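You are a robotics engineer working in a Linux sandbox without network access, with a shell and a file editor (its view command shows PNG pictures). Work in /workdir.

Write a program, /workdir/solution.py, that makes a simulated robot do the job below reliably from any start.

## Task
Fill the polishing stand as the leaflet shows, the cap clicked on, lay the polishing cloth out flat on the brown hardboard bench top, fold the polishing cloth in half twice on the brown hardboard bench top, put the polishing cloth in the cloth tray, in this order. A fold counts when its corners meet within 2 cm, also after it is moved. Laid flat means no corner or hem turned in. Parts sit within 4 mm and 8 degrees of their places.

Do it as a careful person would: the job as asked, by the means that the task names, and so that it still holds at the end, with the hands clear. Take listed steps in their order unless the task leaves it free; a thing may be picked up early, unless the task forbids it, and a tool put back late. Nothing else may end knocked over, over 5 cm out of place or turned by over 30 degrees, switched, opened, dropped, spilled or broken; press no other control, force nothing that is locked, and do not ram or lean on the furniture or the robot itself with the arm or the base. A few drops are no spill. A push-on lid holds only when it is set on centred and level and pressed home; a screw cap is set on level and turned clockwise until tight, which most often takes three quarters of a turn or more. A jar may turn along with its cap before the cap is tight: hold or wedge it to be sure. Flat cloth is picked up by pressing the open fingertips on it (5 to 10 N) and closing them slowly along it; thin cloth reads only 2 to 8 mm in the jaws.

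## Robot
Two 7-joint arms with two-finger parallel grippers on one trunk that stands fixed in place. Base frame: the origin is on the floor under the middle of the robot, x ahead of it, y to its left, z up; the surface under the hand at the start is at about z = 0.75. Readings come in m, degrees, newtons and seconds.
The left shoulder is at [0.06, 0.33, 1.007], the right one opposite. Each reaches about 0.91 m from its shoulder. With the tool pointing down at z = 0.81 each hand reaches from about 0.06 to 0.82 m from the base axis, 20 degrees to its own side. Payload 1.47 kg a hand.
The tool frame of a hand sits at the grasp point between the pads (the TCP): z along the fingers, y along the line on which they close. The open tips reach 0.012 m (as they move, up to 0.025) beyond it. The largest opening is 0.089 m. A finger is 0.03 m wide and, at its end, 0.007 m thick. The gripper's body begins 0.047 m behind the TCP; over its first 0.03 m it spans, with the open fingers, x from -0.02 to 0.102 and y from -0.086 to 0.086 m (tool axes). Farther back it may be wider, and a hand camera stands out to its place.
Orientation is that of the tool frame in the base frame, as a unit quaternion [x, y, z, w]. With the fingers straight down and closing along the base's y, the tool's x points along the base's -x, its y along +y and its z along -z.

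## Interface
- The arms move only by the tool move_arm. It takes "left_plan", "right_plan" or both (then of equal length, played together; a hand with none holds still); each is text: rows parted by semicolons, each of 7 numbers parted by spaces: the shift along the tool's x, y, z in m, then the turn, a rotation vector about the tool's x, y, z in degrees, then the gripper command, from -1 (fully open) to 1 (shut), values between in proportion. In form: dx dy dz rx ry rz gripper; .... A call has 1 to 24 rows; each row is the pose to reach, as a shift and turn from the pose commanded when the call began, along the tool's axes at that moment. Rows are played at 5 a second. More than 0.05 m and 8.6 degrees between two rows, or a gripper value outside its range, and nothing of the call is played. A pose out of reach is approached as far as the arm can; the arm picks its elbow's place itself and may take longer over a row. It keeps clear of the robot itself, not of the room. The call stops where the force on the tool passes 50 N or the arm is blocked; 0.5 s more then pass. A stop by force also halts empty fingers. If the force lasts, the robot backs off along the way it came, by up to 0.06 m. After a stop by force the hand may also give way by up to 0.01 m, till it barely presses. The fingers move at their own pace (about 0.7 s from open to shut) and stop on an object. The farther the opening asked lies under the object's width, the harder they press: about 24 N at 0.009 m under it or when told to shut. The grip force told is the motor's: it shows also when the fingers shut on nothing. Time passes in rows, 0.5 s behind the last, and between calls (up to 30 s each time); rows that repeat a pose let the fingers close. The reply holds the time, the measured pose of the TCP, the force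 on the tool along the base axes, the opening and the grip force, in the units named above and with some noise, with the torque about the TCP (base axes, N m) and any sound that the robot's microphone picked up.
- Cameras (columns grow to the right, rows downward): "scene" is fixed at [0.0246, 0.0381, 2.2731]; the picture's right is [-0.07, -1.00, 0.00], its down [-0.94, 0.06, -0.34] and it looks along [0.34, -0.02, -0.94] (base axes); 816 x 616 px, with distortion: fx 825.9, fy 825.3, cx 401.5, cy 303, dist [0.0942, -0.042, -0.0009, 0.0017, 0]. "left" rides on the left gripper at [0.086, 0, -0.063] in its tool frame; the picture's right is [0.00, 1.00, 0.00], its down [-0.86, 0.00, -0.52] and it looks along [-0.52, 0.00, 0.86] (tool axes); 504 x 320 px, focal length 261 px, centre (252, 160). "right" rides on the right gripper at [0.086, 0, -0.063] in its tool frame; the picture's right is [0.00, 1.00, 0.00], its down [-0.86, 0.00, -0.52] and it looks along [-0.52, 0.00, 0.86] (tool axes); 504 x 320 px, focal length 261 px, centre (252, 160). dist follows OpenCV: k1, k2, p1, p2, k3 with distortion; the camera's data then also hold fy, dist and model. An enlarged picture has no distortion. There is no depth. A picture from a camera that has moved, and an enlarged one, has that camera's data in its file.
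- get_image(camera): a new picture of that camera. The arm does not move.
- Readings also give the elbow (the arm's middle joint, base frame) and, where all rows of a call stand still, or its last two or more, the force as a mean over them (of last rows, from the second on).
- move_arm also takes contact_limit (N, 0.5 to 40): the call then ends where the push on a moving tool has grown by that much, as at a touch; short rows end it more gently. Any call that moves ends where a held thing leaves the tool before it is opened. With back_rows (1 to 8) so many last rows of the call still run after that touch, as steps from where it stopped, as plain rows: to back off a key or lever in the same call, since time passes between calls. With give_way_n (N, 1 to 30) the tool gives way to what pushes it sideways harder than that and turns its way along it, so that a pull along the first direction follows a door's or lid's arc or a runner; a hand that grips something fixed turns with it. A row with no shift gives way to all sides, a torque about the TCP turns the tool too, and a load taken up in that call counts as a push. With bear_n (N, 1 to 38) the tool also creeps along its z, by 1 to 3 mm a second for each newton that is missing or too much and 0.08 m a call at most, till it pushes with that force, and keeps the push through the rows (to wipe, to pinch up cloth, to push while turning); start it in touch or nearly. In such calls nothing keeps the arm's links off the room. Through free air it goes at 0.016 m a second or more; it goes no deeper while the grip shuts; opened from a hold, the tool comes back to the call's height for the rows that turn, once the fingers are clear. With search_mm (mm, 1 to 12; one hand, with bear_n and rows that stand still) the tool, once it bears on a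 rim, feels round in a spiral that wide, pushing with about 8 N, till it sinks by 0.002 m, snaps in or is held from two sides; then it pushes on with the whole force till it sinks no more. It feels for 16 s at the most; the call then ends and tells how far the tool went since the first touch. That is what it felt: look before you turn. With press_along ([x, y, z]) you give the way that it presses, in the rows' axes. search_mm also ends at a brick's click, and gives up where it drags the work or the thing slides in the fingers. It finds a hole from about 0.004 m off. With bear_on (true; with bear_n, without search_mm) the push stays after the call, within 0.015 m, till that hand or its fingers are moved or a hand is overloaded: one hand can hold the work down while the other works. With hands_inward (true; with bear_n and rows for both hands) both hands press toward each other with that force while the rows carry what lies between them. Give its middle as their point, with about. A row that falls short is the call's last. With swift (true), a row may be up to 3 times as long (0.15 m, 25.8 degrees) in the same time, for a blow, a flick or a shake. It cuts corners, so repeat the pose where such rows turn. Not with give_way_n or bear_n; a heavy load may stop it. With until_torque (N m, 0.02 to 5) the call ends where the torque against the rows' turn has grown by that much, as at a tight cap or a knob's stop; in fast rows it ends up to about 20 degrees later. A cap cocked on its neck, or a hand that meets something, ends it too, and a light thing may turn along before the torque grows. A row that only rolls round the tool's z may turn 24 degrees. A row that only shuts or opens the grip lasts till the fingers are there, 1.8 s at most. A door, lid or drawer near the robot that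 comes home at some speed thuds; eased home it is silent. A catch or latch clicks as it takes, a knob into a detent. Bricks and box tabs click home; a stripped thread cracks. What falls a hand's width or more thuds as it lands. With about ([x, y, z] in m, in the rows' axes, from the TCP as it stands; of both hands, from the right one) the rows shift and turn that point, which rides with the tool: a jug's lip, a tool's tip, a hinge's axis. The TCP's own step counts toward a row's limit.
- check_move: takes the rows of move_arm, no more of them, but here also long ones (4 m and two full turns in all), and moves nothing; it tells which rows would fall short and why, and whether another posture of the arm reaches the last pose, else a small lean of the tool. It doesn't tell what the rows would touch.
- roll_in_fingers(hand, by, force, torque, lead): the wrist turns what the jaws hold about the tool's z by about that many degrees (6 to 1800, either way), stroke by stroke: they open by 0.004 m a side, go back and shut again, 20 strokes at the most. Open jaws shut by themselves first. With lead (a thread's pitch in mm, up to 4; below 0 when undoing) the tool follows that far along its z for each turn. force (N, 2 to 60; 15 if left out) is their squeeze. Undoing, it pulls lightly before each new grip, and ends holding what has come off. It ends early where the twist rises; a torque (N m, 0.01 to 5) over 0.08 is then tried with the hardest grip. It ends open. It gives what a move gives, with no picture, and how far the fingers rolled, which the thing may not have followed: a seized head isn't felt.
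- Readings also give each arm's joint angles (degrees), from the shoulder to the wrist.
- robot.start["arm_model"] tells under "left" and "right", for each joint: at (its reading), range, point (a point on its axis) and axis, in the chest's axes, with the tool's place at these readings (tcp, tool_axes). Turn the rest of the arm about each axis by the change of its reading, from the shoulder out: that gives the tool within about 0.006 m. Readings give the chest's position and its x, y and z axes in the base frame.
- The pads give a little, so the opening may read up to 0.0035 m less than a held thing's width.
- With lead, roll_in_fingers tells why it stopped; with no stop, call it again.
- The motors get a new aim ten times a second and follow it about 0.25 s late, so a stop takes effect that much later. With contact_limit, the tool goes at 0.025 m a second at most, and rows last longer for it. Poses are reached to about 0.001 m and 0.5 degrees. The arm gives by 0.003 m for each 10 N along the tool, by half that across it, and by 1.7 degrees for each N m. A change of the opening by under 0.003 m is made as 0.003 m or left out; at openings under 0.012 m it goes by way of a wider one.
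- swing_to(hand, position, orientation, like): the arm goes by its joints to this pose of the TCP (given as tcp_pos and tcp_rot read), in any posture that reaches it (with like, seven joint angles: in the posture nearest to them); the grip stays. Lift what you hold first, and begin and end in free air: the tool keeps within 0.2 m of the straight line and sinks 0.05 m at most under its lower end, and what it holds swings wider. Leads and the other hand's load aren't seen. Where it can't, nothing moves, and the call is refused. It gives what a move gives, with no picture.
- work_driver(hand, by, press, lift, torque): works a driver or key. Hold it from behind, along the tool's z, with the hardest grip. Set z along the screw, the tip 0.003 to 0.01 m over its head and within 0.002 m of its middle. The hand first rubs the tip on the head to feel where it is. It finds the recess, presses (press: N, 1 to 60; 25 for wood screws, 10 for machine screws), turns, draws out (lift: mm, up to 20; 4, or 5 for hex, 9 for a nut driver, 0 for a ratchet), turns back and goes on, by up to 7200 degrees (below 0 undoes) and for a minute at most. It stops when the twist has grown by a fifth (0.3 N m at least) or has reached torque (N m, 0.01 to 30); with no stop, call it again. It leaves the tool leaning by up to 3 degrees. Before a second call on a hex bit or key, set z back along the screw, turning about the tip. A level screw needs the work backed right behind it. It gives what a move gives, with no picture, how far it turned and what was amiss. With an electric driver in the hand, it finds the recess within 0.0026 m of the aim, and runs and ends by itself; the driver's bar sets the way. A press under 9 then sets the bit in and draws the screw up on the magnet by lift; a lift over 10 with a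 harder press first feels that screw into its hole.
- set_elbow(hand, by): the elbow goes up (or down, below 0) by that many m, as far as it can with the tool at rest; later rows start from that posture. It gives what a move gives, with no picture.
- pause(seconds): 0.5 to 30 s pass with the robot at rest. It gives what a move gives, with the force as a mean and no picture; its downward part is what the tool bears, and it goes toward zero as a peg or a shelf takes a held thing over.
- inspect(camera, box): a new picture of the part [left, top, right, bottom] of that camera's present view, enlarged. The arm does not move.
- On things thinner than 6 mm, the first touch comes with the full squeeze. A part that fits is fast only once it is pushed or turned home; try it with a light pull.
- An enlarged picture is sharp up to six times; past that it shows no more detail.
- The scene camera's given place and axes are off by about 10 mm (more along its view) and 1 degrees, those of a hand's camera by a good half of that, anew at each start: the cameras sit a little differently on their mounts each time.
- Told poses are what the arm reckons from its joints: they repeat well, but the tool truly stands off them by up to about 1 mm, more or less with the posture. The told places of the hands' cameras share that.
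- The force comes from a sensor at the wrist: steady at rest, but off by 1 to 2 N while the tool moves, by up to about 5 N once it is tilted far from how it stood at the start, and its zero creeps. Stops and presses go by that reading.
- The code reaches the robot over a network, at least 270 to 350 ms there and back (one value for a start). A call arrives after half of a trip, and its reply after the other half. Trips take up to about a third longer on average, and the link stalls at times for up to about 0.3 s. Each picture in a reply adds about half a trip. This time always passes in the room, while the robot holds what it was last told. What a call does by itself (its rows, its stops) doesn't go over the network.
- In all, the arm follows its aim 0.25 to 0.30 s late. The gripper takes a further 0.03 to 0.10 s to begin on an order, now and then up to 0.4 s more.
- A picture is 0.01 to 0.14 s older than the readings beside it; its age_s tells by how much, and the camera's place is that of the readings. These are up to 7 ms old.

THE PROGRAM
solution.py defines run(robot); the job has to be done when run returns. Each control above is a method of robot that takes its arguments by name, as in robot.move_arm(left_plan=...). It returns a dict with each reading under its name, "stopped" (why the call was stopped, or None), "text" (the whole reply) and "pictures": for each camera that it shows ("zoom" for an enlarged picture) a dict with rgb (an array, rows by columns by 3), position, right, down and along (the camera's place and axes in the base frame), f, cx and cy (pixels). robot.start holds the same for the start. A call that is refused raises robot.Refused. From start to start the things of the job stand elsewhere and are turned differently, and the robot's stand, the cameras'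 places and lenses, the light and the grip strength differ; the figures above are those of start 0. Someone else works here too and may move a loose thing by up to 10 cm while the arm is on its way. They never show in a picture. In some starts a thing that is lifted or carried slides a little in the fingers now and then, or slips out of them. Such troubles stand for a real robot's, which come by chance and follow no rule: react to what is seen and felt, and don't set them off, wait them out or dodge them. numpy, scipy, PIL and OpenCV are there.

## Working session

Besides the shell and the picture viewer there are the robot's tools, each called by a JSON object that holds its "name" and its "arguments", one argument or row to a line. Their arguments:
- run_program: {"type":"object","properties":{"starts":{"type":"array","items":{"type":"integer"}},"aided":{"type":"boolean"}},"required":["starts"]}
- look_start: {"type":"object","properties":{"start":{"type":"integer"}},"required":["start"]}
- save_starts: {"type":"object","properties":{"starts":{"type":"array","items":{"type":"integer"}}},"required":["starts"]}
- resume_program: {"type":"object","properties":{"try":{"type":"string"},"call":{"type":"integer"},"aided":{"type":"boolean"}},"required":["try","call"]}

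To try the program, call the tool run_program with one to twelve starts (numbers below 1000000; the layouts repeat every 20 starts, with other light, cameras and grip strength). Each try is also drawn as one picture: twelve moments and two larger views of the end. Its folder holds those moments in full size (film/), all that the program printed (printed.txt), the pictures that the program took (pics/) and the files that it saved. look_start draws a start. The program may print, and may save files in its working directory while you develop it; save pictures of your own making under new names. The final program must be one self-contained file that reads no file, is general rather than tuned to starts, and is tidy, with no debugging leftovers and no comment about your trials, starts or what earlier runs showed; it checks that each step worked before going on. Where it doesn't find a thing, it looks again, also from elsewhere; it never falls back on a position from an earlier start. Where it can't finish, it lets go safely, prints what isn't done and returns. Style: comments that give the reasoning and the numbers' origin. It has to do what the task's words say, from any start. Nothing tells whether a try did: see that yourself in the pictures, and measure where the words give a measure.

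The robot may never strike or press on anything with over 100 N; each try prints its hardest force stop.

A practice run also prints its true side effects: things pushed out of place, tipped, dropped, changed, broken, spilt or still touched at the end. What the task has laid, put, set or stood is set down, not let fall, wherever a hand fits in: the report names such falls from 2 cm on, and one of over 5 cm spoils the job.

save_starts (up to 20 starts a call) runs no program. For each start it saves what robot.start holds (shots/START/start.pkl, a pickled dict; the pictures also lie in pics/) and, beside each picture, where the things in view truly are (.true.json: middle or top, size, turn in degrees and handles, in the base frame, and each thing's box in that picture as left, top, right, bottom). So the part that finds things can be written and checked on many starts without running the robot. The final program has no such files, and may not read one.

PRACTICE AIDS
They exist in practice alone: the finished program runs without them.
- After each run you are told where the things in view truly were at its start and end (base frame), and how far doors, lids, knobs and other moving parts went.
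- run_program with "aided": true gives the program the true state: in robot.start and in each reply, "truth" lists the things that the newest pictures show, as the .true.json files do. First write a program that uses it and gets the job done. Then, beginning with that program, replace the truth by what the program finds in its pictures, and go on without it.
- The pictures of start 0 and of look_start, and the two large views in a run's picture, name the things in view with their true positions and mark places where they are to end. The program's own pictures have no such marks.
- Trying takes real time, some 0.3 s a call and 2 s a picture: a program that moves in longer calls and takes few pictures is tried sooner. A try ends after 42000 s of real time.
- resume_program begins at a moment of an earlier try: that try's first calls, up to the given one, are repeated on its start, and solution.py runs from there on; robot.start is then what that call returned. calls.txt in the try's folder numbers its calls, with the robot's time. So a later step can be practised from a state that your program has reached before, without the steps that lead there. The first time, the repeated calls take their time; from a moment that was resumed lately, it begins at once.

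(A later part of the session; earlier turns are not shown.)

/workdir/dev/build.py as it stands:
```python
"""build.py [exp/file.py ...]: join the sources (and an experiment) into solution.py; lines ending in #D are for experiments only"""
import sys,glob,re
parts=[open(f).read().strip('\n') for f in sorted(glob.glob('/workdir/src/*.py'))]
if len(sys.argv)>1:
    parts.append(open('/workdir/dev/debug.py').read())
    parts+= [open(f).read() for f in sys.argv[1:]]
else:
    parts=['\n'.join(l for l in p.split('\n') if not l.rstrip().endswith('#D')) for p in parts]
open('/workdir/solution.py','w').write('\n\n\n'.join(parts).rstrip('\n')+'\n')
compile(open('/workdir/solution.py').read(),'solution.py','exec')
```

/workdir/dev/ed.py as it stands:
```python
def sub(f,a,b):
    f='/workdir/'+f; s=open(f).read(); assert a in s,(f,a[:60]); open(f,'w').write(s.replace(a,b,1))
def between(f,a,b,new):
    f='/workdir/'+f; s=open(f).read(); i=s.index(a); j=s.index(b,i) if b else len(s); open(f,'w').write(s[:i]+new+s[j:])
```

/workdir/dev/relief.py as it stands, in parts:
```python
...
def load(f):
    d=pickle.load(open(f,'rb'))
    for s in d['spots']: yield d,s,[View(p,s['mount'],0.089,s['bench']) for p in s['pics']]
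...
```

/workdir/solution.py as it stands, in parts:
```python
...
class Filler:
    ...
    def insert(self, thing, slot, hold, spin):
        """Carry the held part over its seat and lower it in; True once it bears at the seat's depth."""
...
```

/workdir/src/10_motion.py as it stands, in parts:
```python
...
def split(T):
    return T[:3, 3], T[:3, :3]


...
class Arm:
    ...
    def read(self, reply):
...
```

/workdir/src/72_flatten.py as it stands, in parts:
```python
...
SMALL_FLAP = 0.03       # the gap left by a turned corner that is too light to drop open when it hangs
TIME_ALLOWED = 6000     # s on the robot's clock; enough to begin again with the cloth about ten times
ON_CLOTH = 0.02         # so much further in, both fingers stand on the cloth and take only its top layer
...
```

View /tmp/z.png

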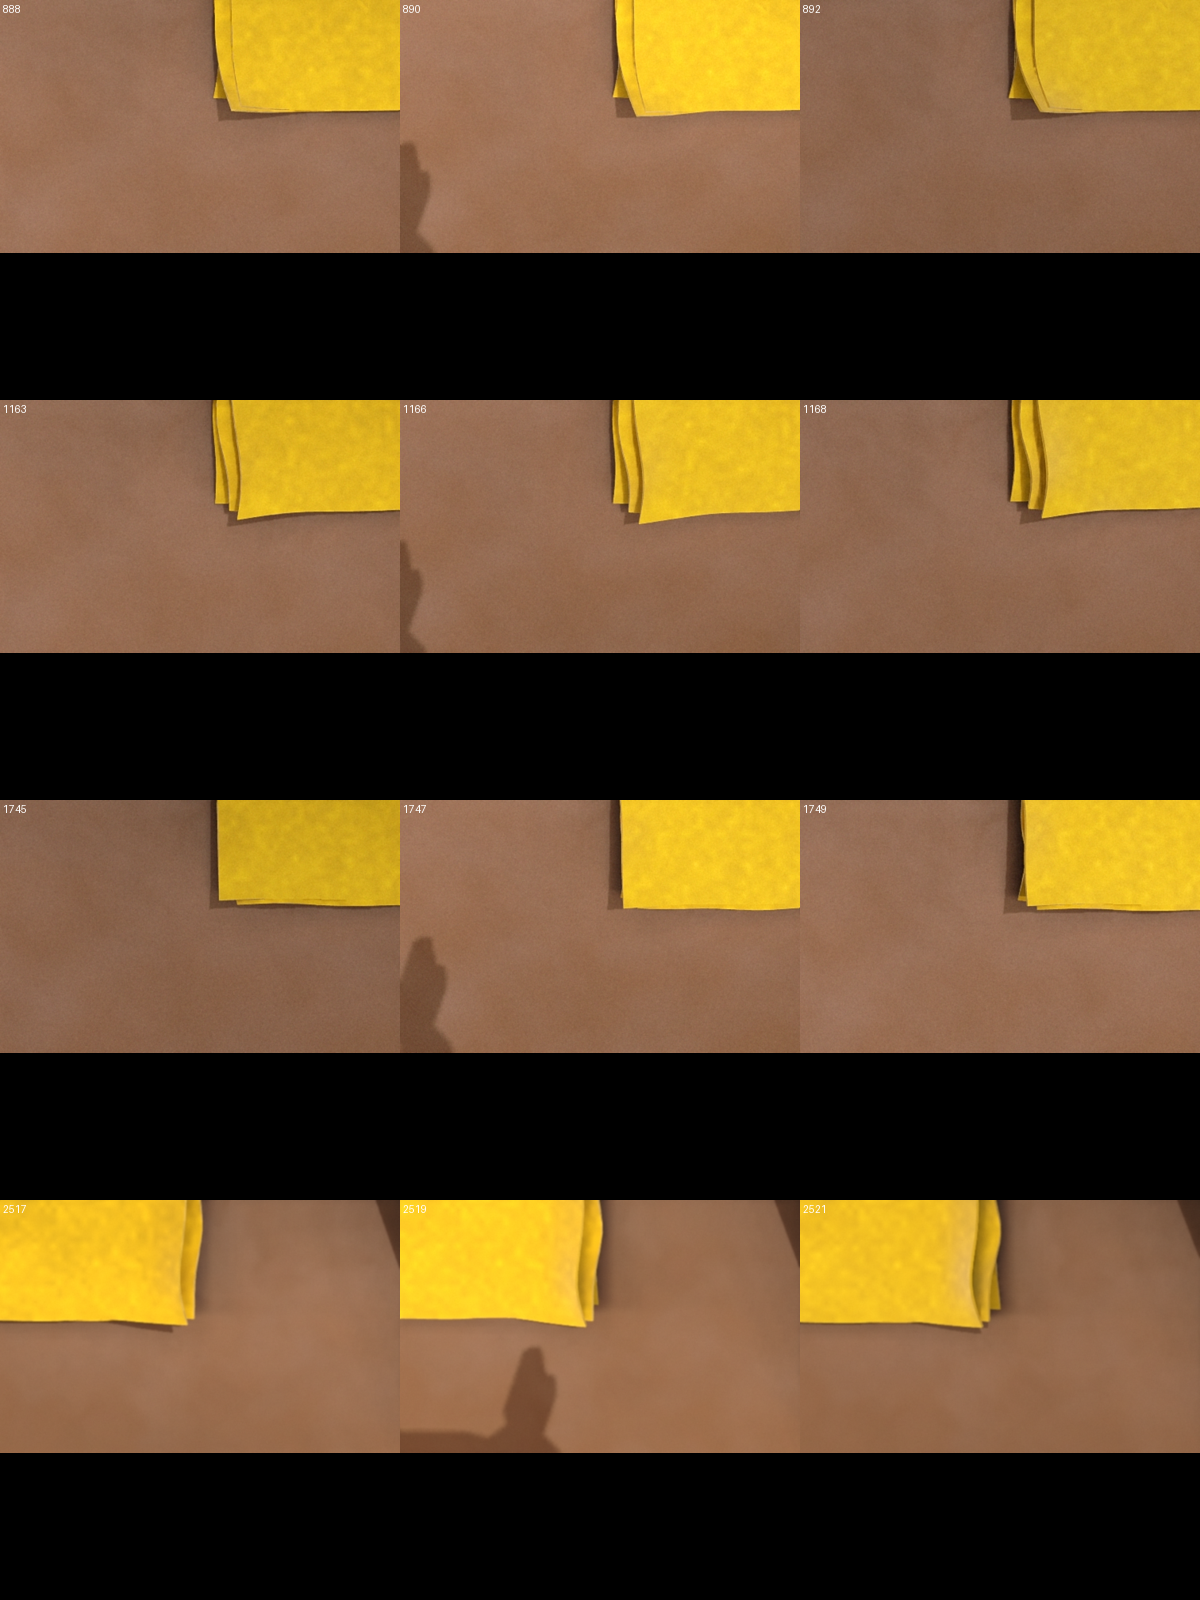

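View /workdir/runs/111_start507/film.png

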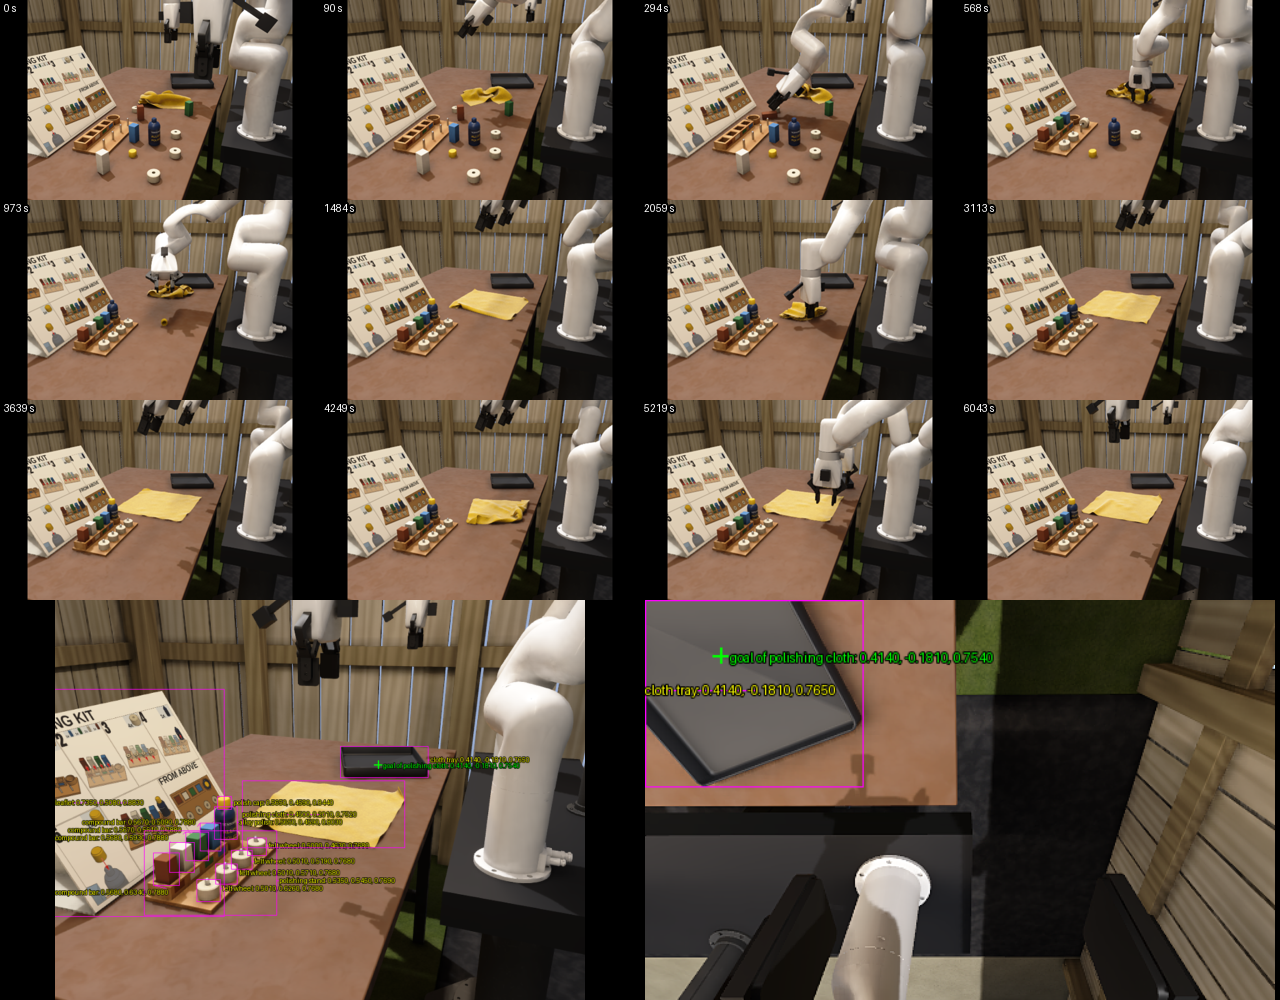

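```bash
cd /workdir; python3 - <<'E'
import json,numpy as np
def tri(obs):
    A=np.zeros((3,3)); b=np.zeros(3)
    for n,(u,v) in obs:
        j=json.load(open(f'runs/111_start507/pics/{n}_zoom.json')); u,v=(u%400)*1.26,(v%400)*1.26
        r=(u-j['cx'])/j['f']*np.array(j['right'])+(v-j['cy'])/j['f']*np.array(j['down'])+j['along']; r/=np.linalg.norm(r)
        P=np.eye(3)-np.outer(r,r); A+=P; b+=P@j['position']
    return np.linalg.solve(A,b)
S=[([(888,(240,108)),(890,(644,114)),(892,(1050,110))],[(888,(214,98)),(890,(613,97)),(892,(1009,98))]),
([(1163,(238,519)),(1166,(639,524)),(1168,(1042,518))],[(1163,(215,503)),(1166,(613,503)),(1168,(1011,501))]),
([(1745,(219,900)),(1747,(623,904)),(1749,(1027,905))],[(1745,(237,905)),(1749,(1037,909))]),
([(2517,(187,1326)),(2519,(586,1327)),(2521,(982,1328))],[(2519,(599,1305)),(2521,(1000,1309))])]
for t,b in S:
    t,b=tri(t),tri(b); print((1000*(t-b)).round(), 'gap %.0f'%(1000*np.linalg.norm(t-b)), 'z',t[2].round(4),b[2].round(4))
E
python3 dev/story.py runs/111_start505 0 3000 130 0.48 0.01
```

```text
[  1. -12.  22.] gap 25 z 0.7774 0.7558
[ -4. -10.  13.] gap 17 z 0.7721 0.759
[5. 7. 9.] gap 12 z 0.7717 0.7629
[-5.  5. 13.] gap 15 z 0.7669 0.7542
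142 (1950, 1300)
```

View /tmp/story.png

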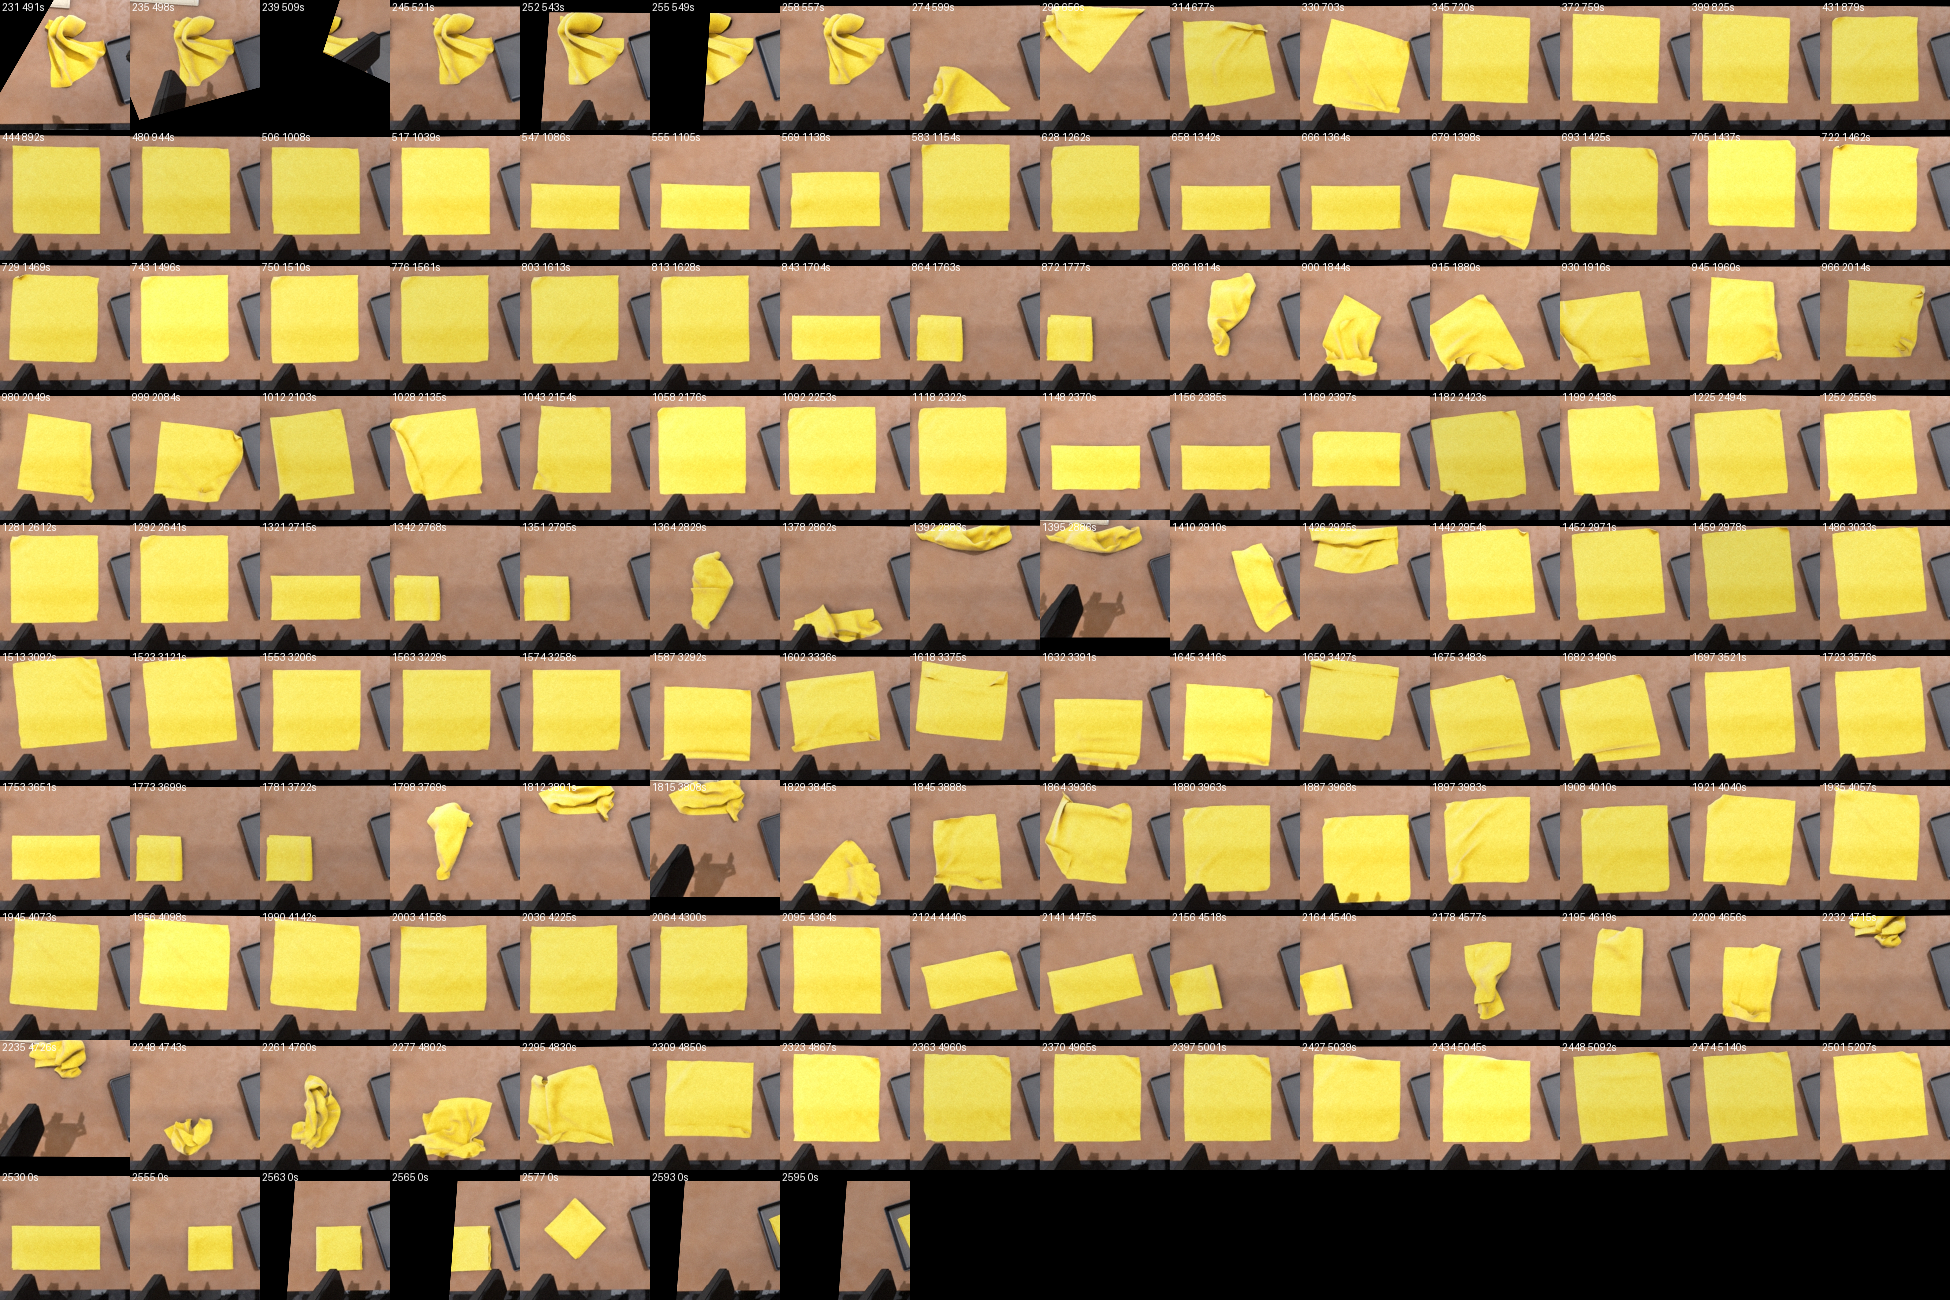

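```bash
cd /workdir; python3 - <<'E'
import glob,re,numpy as np,collections
rows=[]
for f in sorted(glob.glob('runs/10[0-9]_start*/log.txt')+glob.glob('runs/9[5-9]_start*/log.txt')):
    L=open(f).read().split('\n'); side=None; last=None; k=0
    for i,l in enumerate(L):
        m=re.search(r'carry \[\s*(\S+)\s+(\S+?)\s*\] \[\s*(\S+)\s+(\S+?)\s*\] (\w+)',l)
        if m: side='L' if float(m[4])>float(m[2]) else 'R'
        if 'GAPS carry' in l:
            z=[int(q.split()[2]) for q in re.findall(r'\(([^)]*)\)',l)]
            g=max(map(float,re.search(r'\[([^\]]*)\]',l)[1].split())); 
            est=next((int(q.split()[-1]) for q in L[i:i+8] if q.strip().startswith('top tip')),None)
            if z and est is not None: k+=1; rows.append((f,side,k,max(z),est,g))
print(len(rows))
for s in 'LR':
    r=[q for q in rows if q[1]==s]; e=np.array([q[4]-q[3] for q in r])
    print(s,len(r),'err median',np.median(e),np.percentile(e,[10,25,75,90]),'rejected',np.mean([q[4]>=17.5 for q in r]).round(2),'true>20',np.mean([q[5]>20 for q in r]).round(2))
for k in (1,2,3,4): 
    r=[q for q in rows if q[2]==k]
    if r: print('attempt',k,len(r),'rejected',np.mean([q[4]>=17.5 for q in r]).round(2))
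print(sorted((q[4],int(q[5])) for q in rows if q[4]>=14))
E
```

```text
95
L 42 err median 0.0 [-2.9  -1.    1.75  3.  ] rejected 0.31 true>20 0.24
R 53 err median 0.0 [-2. -1.  2.  3.] rejected 0.32 true>20 0.17
attempt 1 36 rejected 0.19
attempt 2 34 rejected 0.38
attempt 3 21 rejected 0.33
attempt 4 3 rejected 1.0
[(14, 13), (14, 14), (14, 14), (14, 17), (14, 18), (15, 13), (15, 14), (15, 14), (15, 15), (15, 16), (15, 19), (16, 13), (16, 14), (16, 16), (16, 17), (16, 17), (17, 16), (17, 17), (17, 17), (18, 18), (18, 18), (18, 21), (18, 21), (19, 17), (19, 18), (19, 18), (19, 22), (20, 20), (20, 73), (21, 21), (22, 22), (22, 24), (23, 17), (23, 24), (23, 51), (24, 30), (25, 14), (25, 25), (26, 29), (27, 18), (28, 25), (28, 33), (34, 34), (36, 10), (37, 18), (38, 11), (39, 16), (39, 40), (39, 49)]
```

```bash
cd /workdir; python3 - <<'E'
import glob,os,json
from PIL import Image, ImageDraw
d='runs/111_start507'; T=[]
clock={int(l.split()[0]):float(l.split()[1]) for l in open(d+'/calls.txt') if l.split()[0].isdigit()}
fs=[f for f in sorted(glob.glob(d+'/pics/*_left.png'),key=lambda f:int(os.path.basename(f).split('_')[0])) if int(os.path.basename(f).split('_')[0])<500]
print(len(fs))
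fs=[f for f in fs if json.load(open(f[:-4]+'.json'))['position'][2]>1.08]
print(len(fs)); fs=fs[::max(1,len(fs)//40)][:48]
for f in fs:
    n=int(os.path.basename(f).split('_')[0]); im=Image.open(f).convert('RGB').resize((320,203)); ImageDraw.Draw(im).text((3,3),'%d %ds'%(n,clock.get(n,0))); T.append(im)
M=Image.new('RGB',(1920,203*((len(T)+5)//6)))
for i,t in enumerate(T): M.paste(t,(320*(i%6),203*(i//6)))
M.save('/tmp/z.png')
E
grep -ciE 'thud|slip|left the tool' runs/111_start507/calls.txt; head -5 runs/111_start507/calls.txt
```

```text
152
50
0
1 3.4 s swing_to
2 7.5 s swing_to
3 9.0 s move_arm
4 9.3 s get_image
5 12.1 s move_arm
```

View /tmp/z.png

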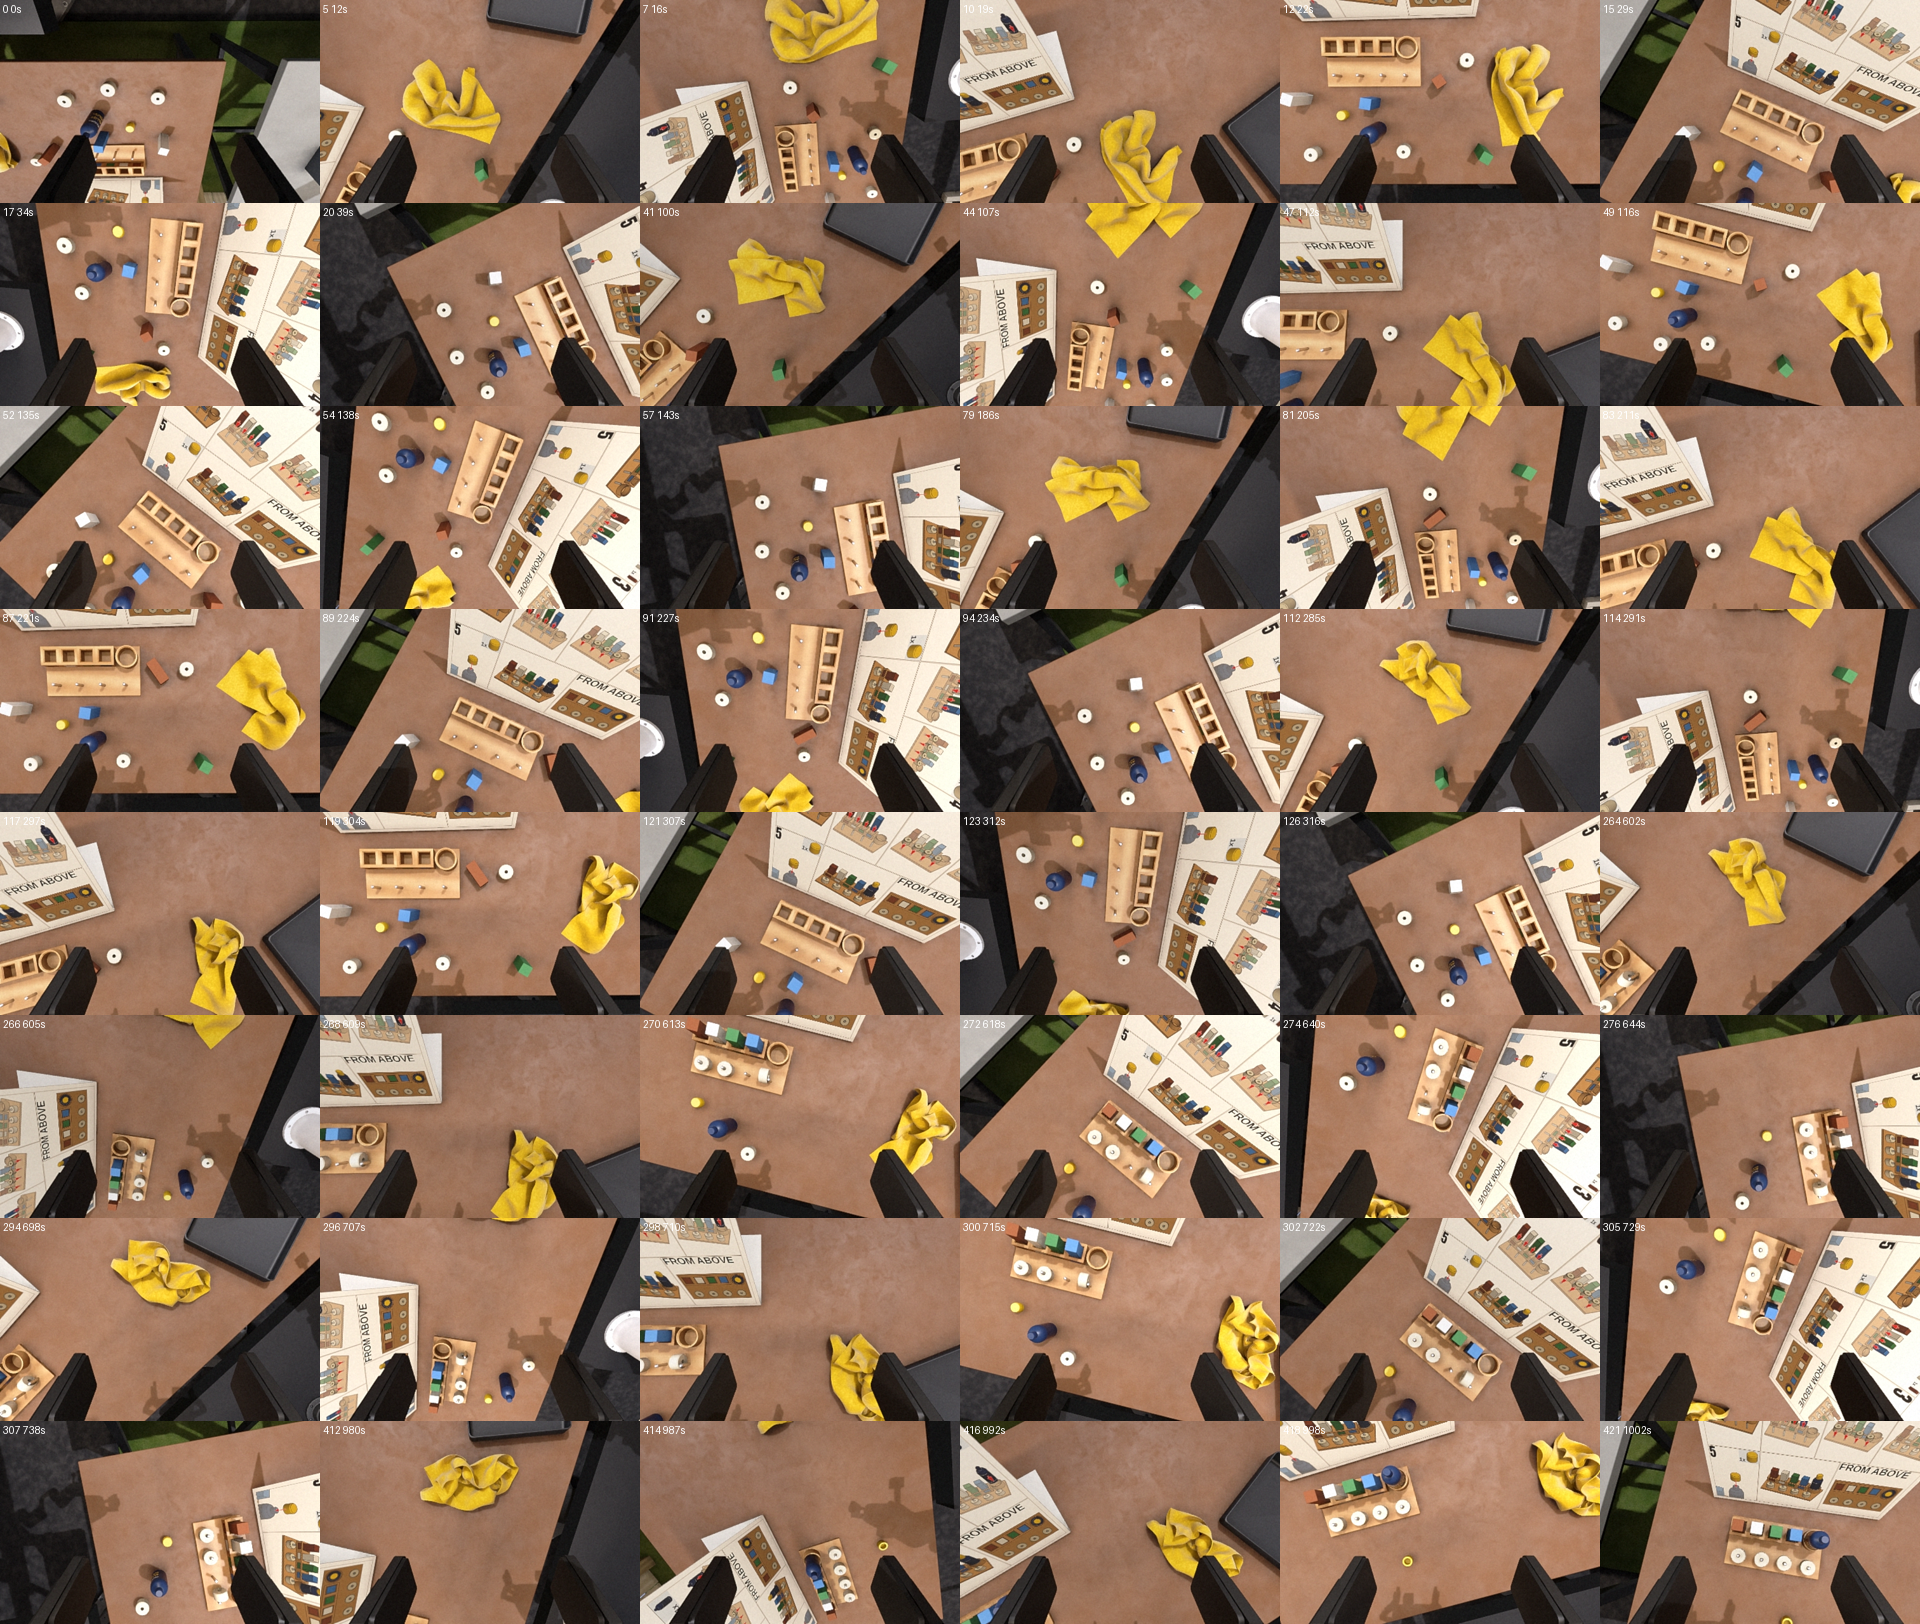

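```bash
cd /workdir; python3 - <<'E'
import sys; sys.path.insert(0,'dev')
from ed import *
sub('src/72_flatten.py',"TIME_ALLOWED = 6000     # s on the robot's clock; enough to begin again with the cloth about ten times","TIME_ALLOWED = 12000    # s on the robot's clock; enough to begin again with the cloth about fifteen times")
E
python3 dev/build.py; diff dev/solution_111.py solution.py; cp solution.py dev/solution_112.py
```

```text
2526c2526
< TIME_ALLOWED = 6000     # s on the robot's clock; enough to begin again with the cloth about ten times
---
> TIME_ALLOWED = 12000    # s on the robot's clock; enough to begin again with the cloth about fifteen times
```

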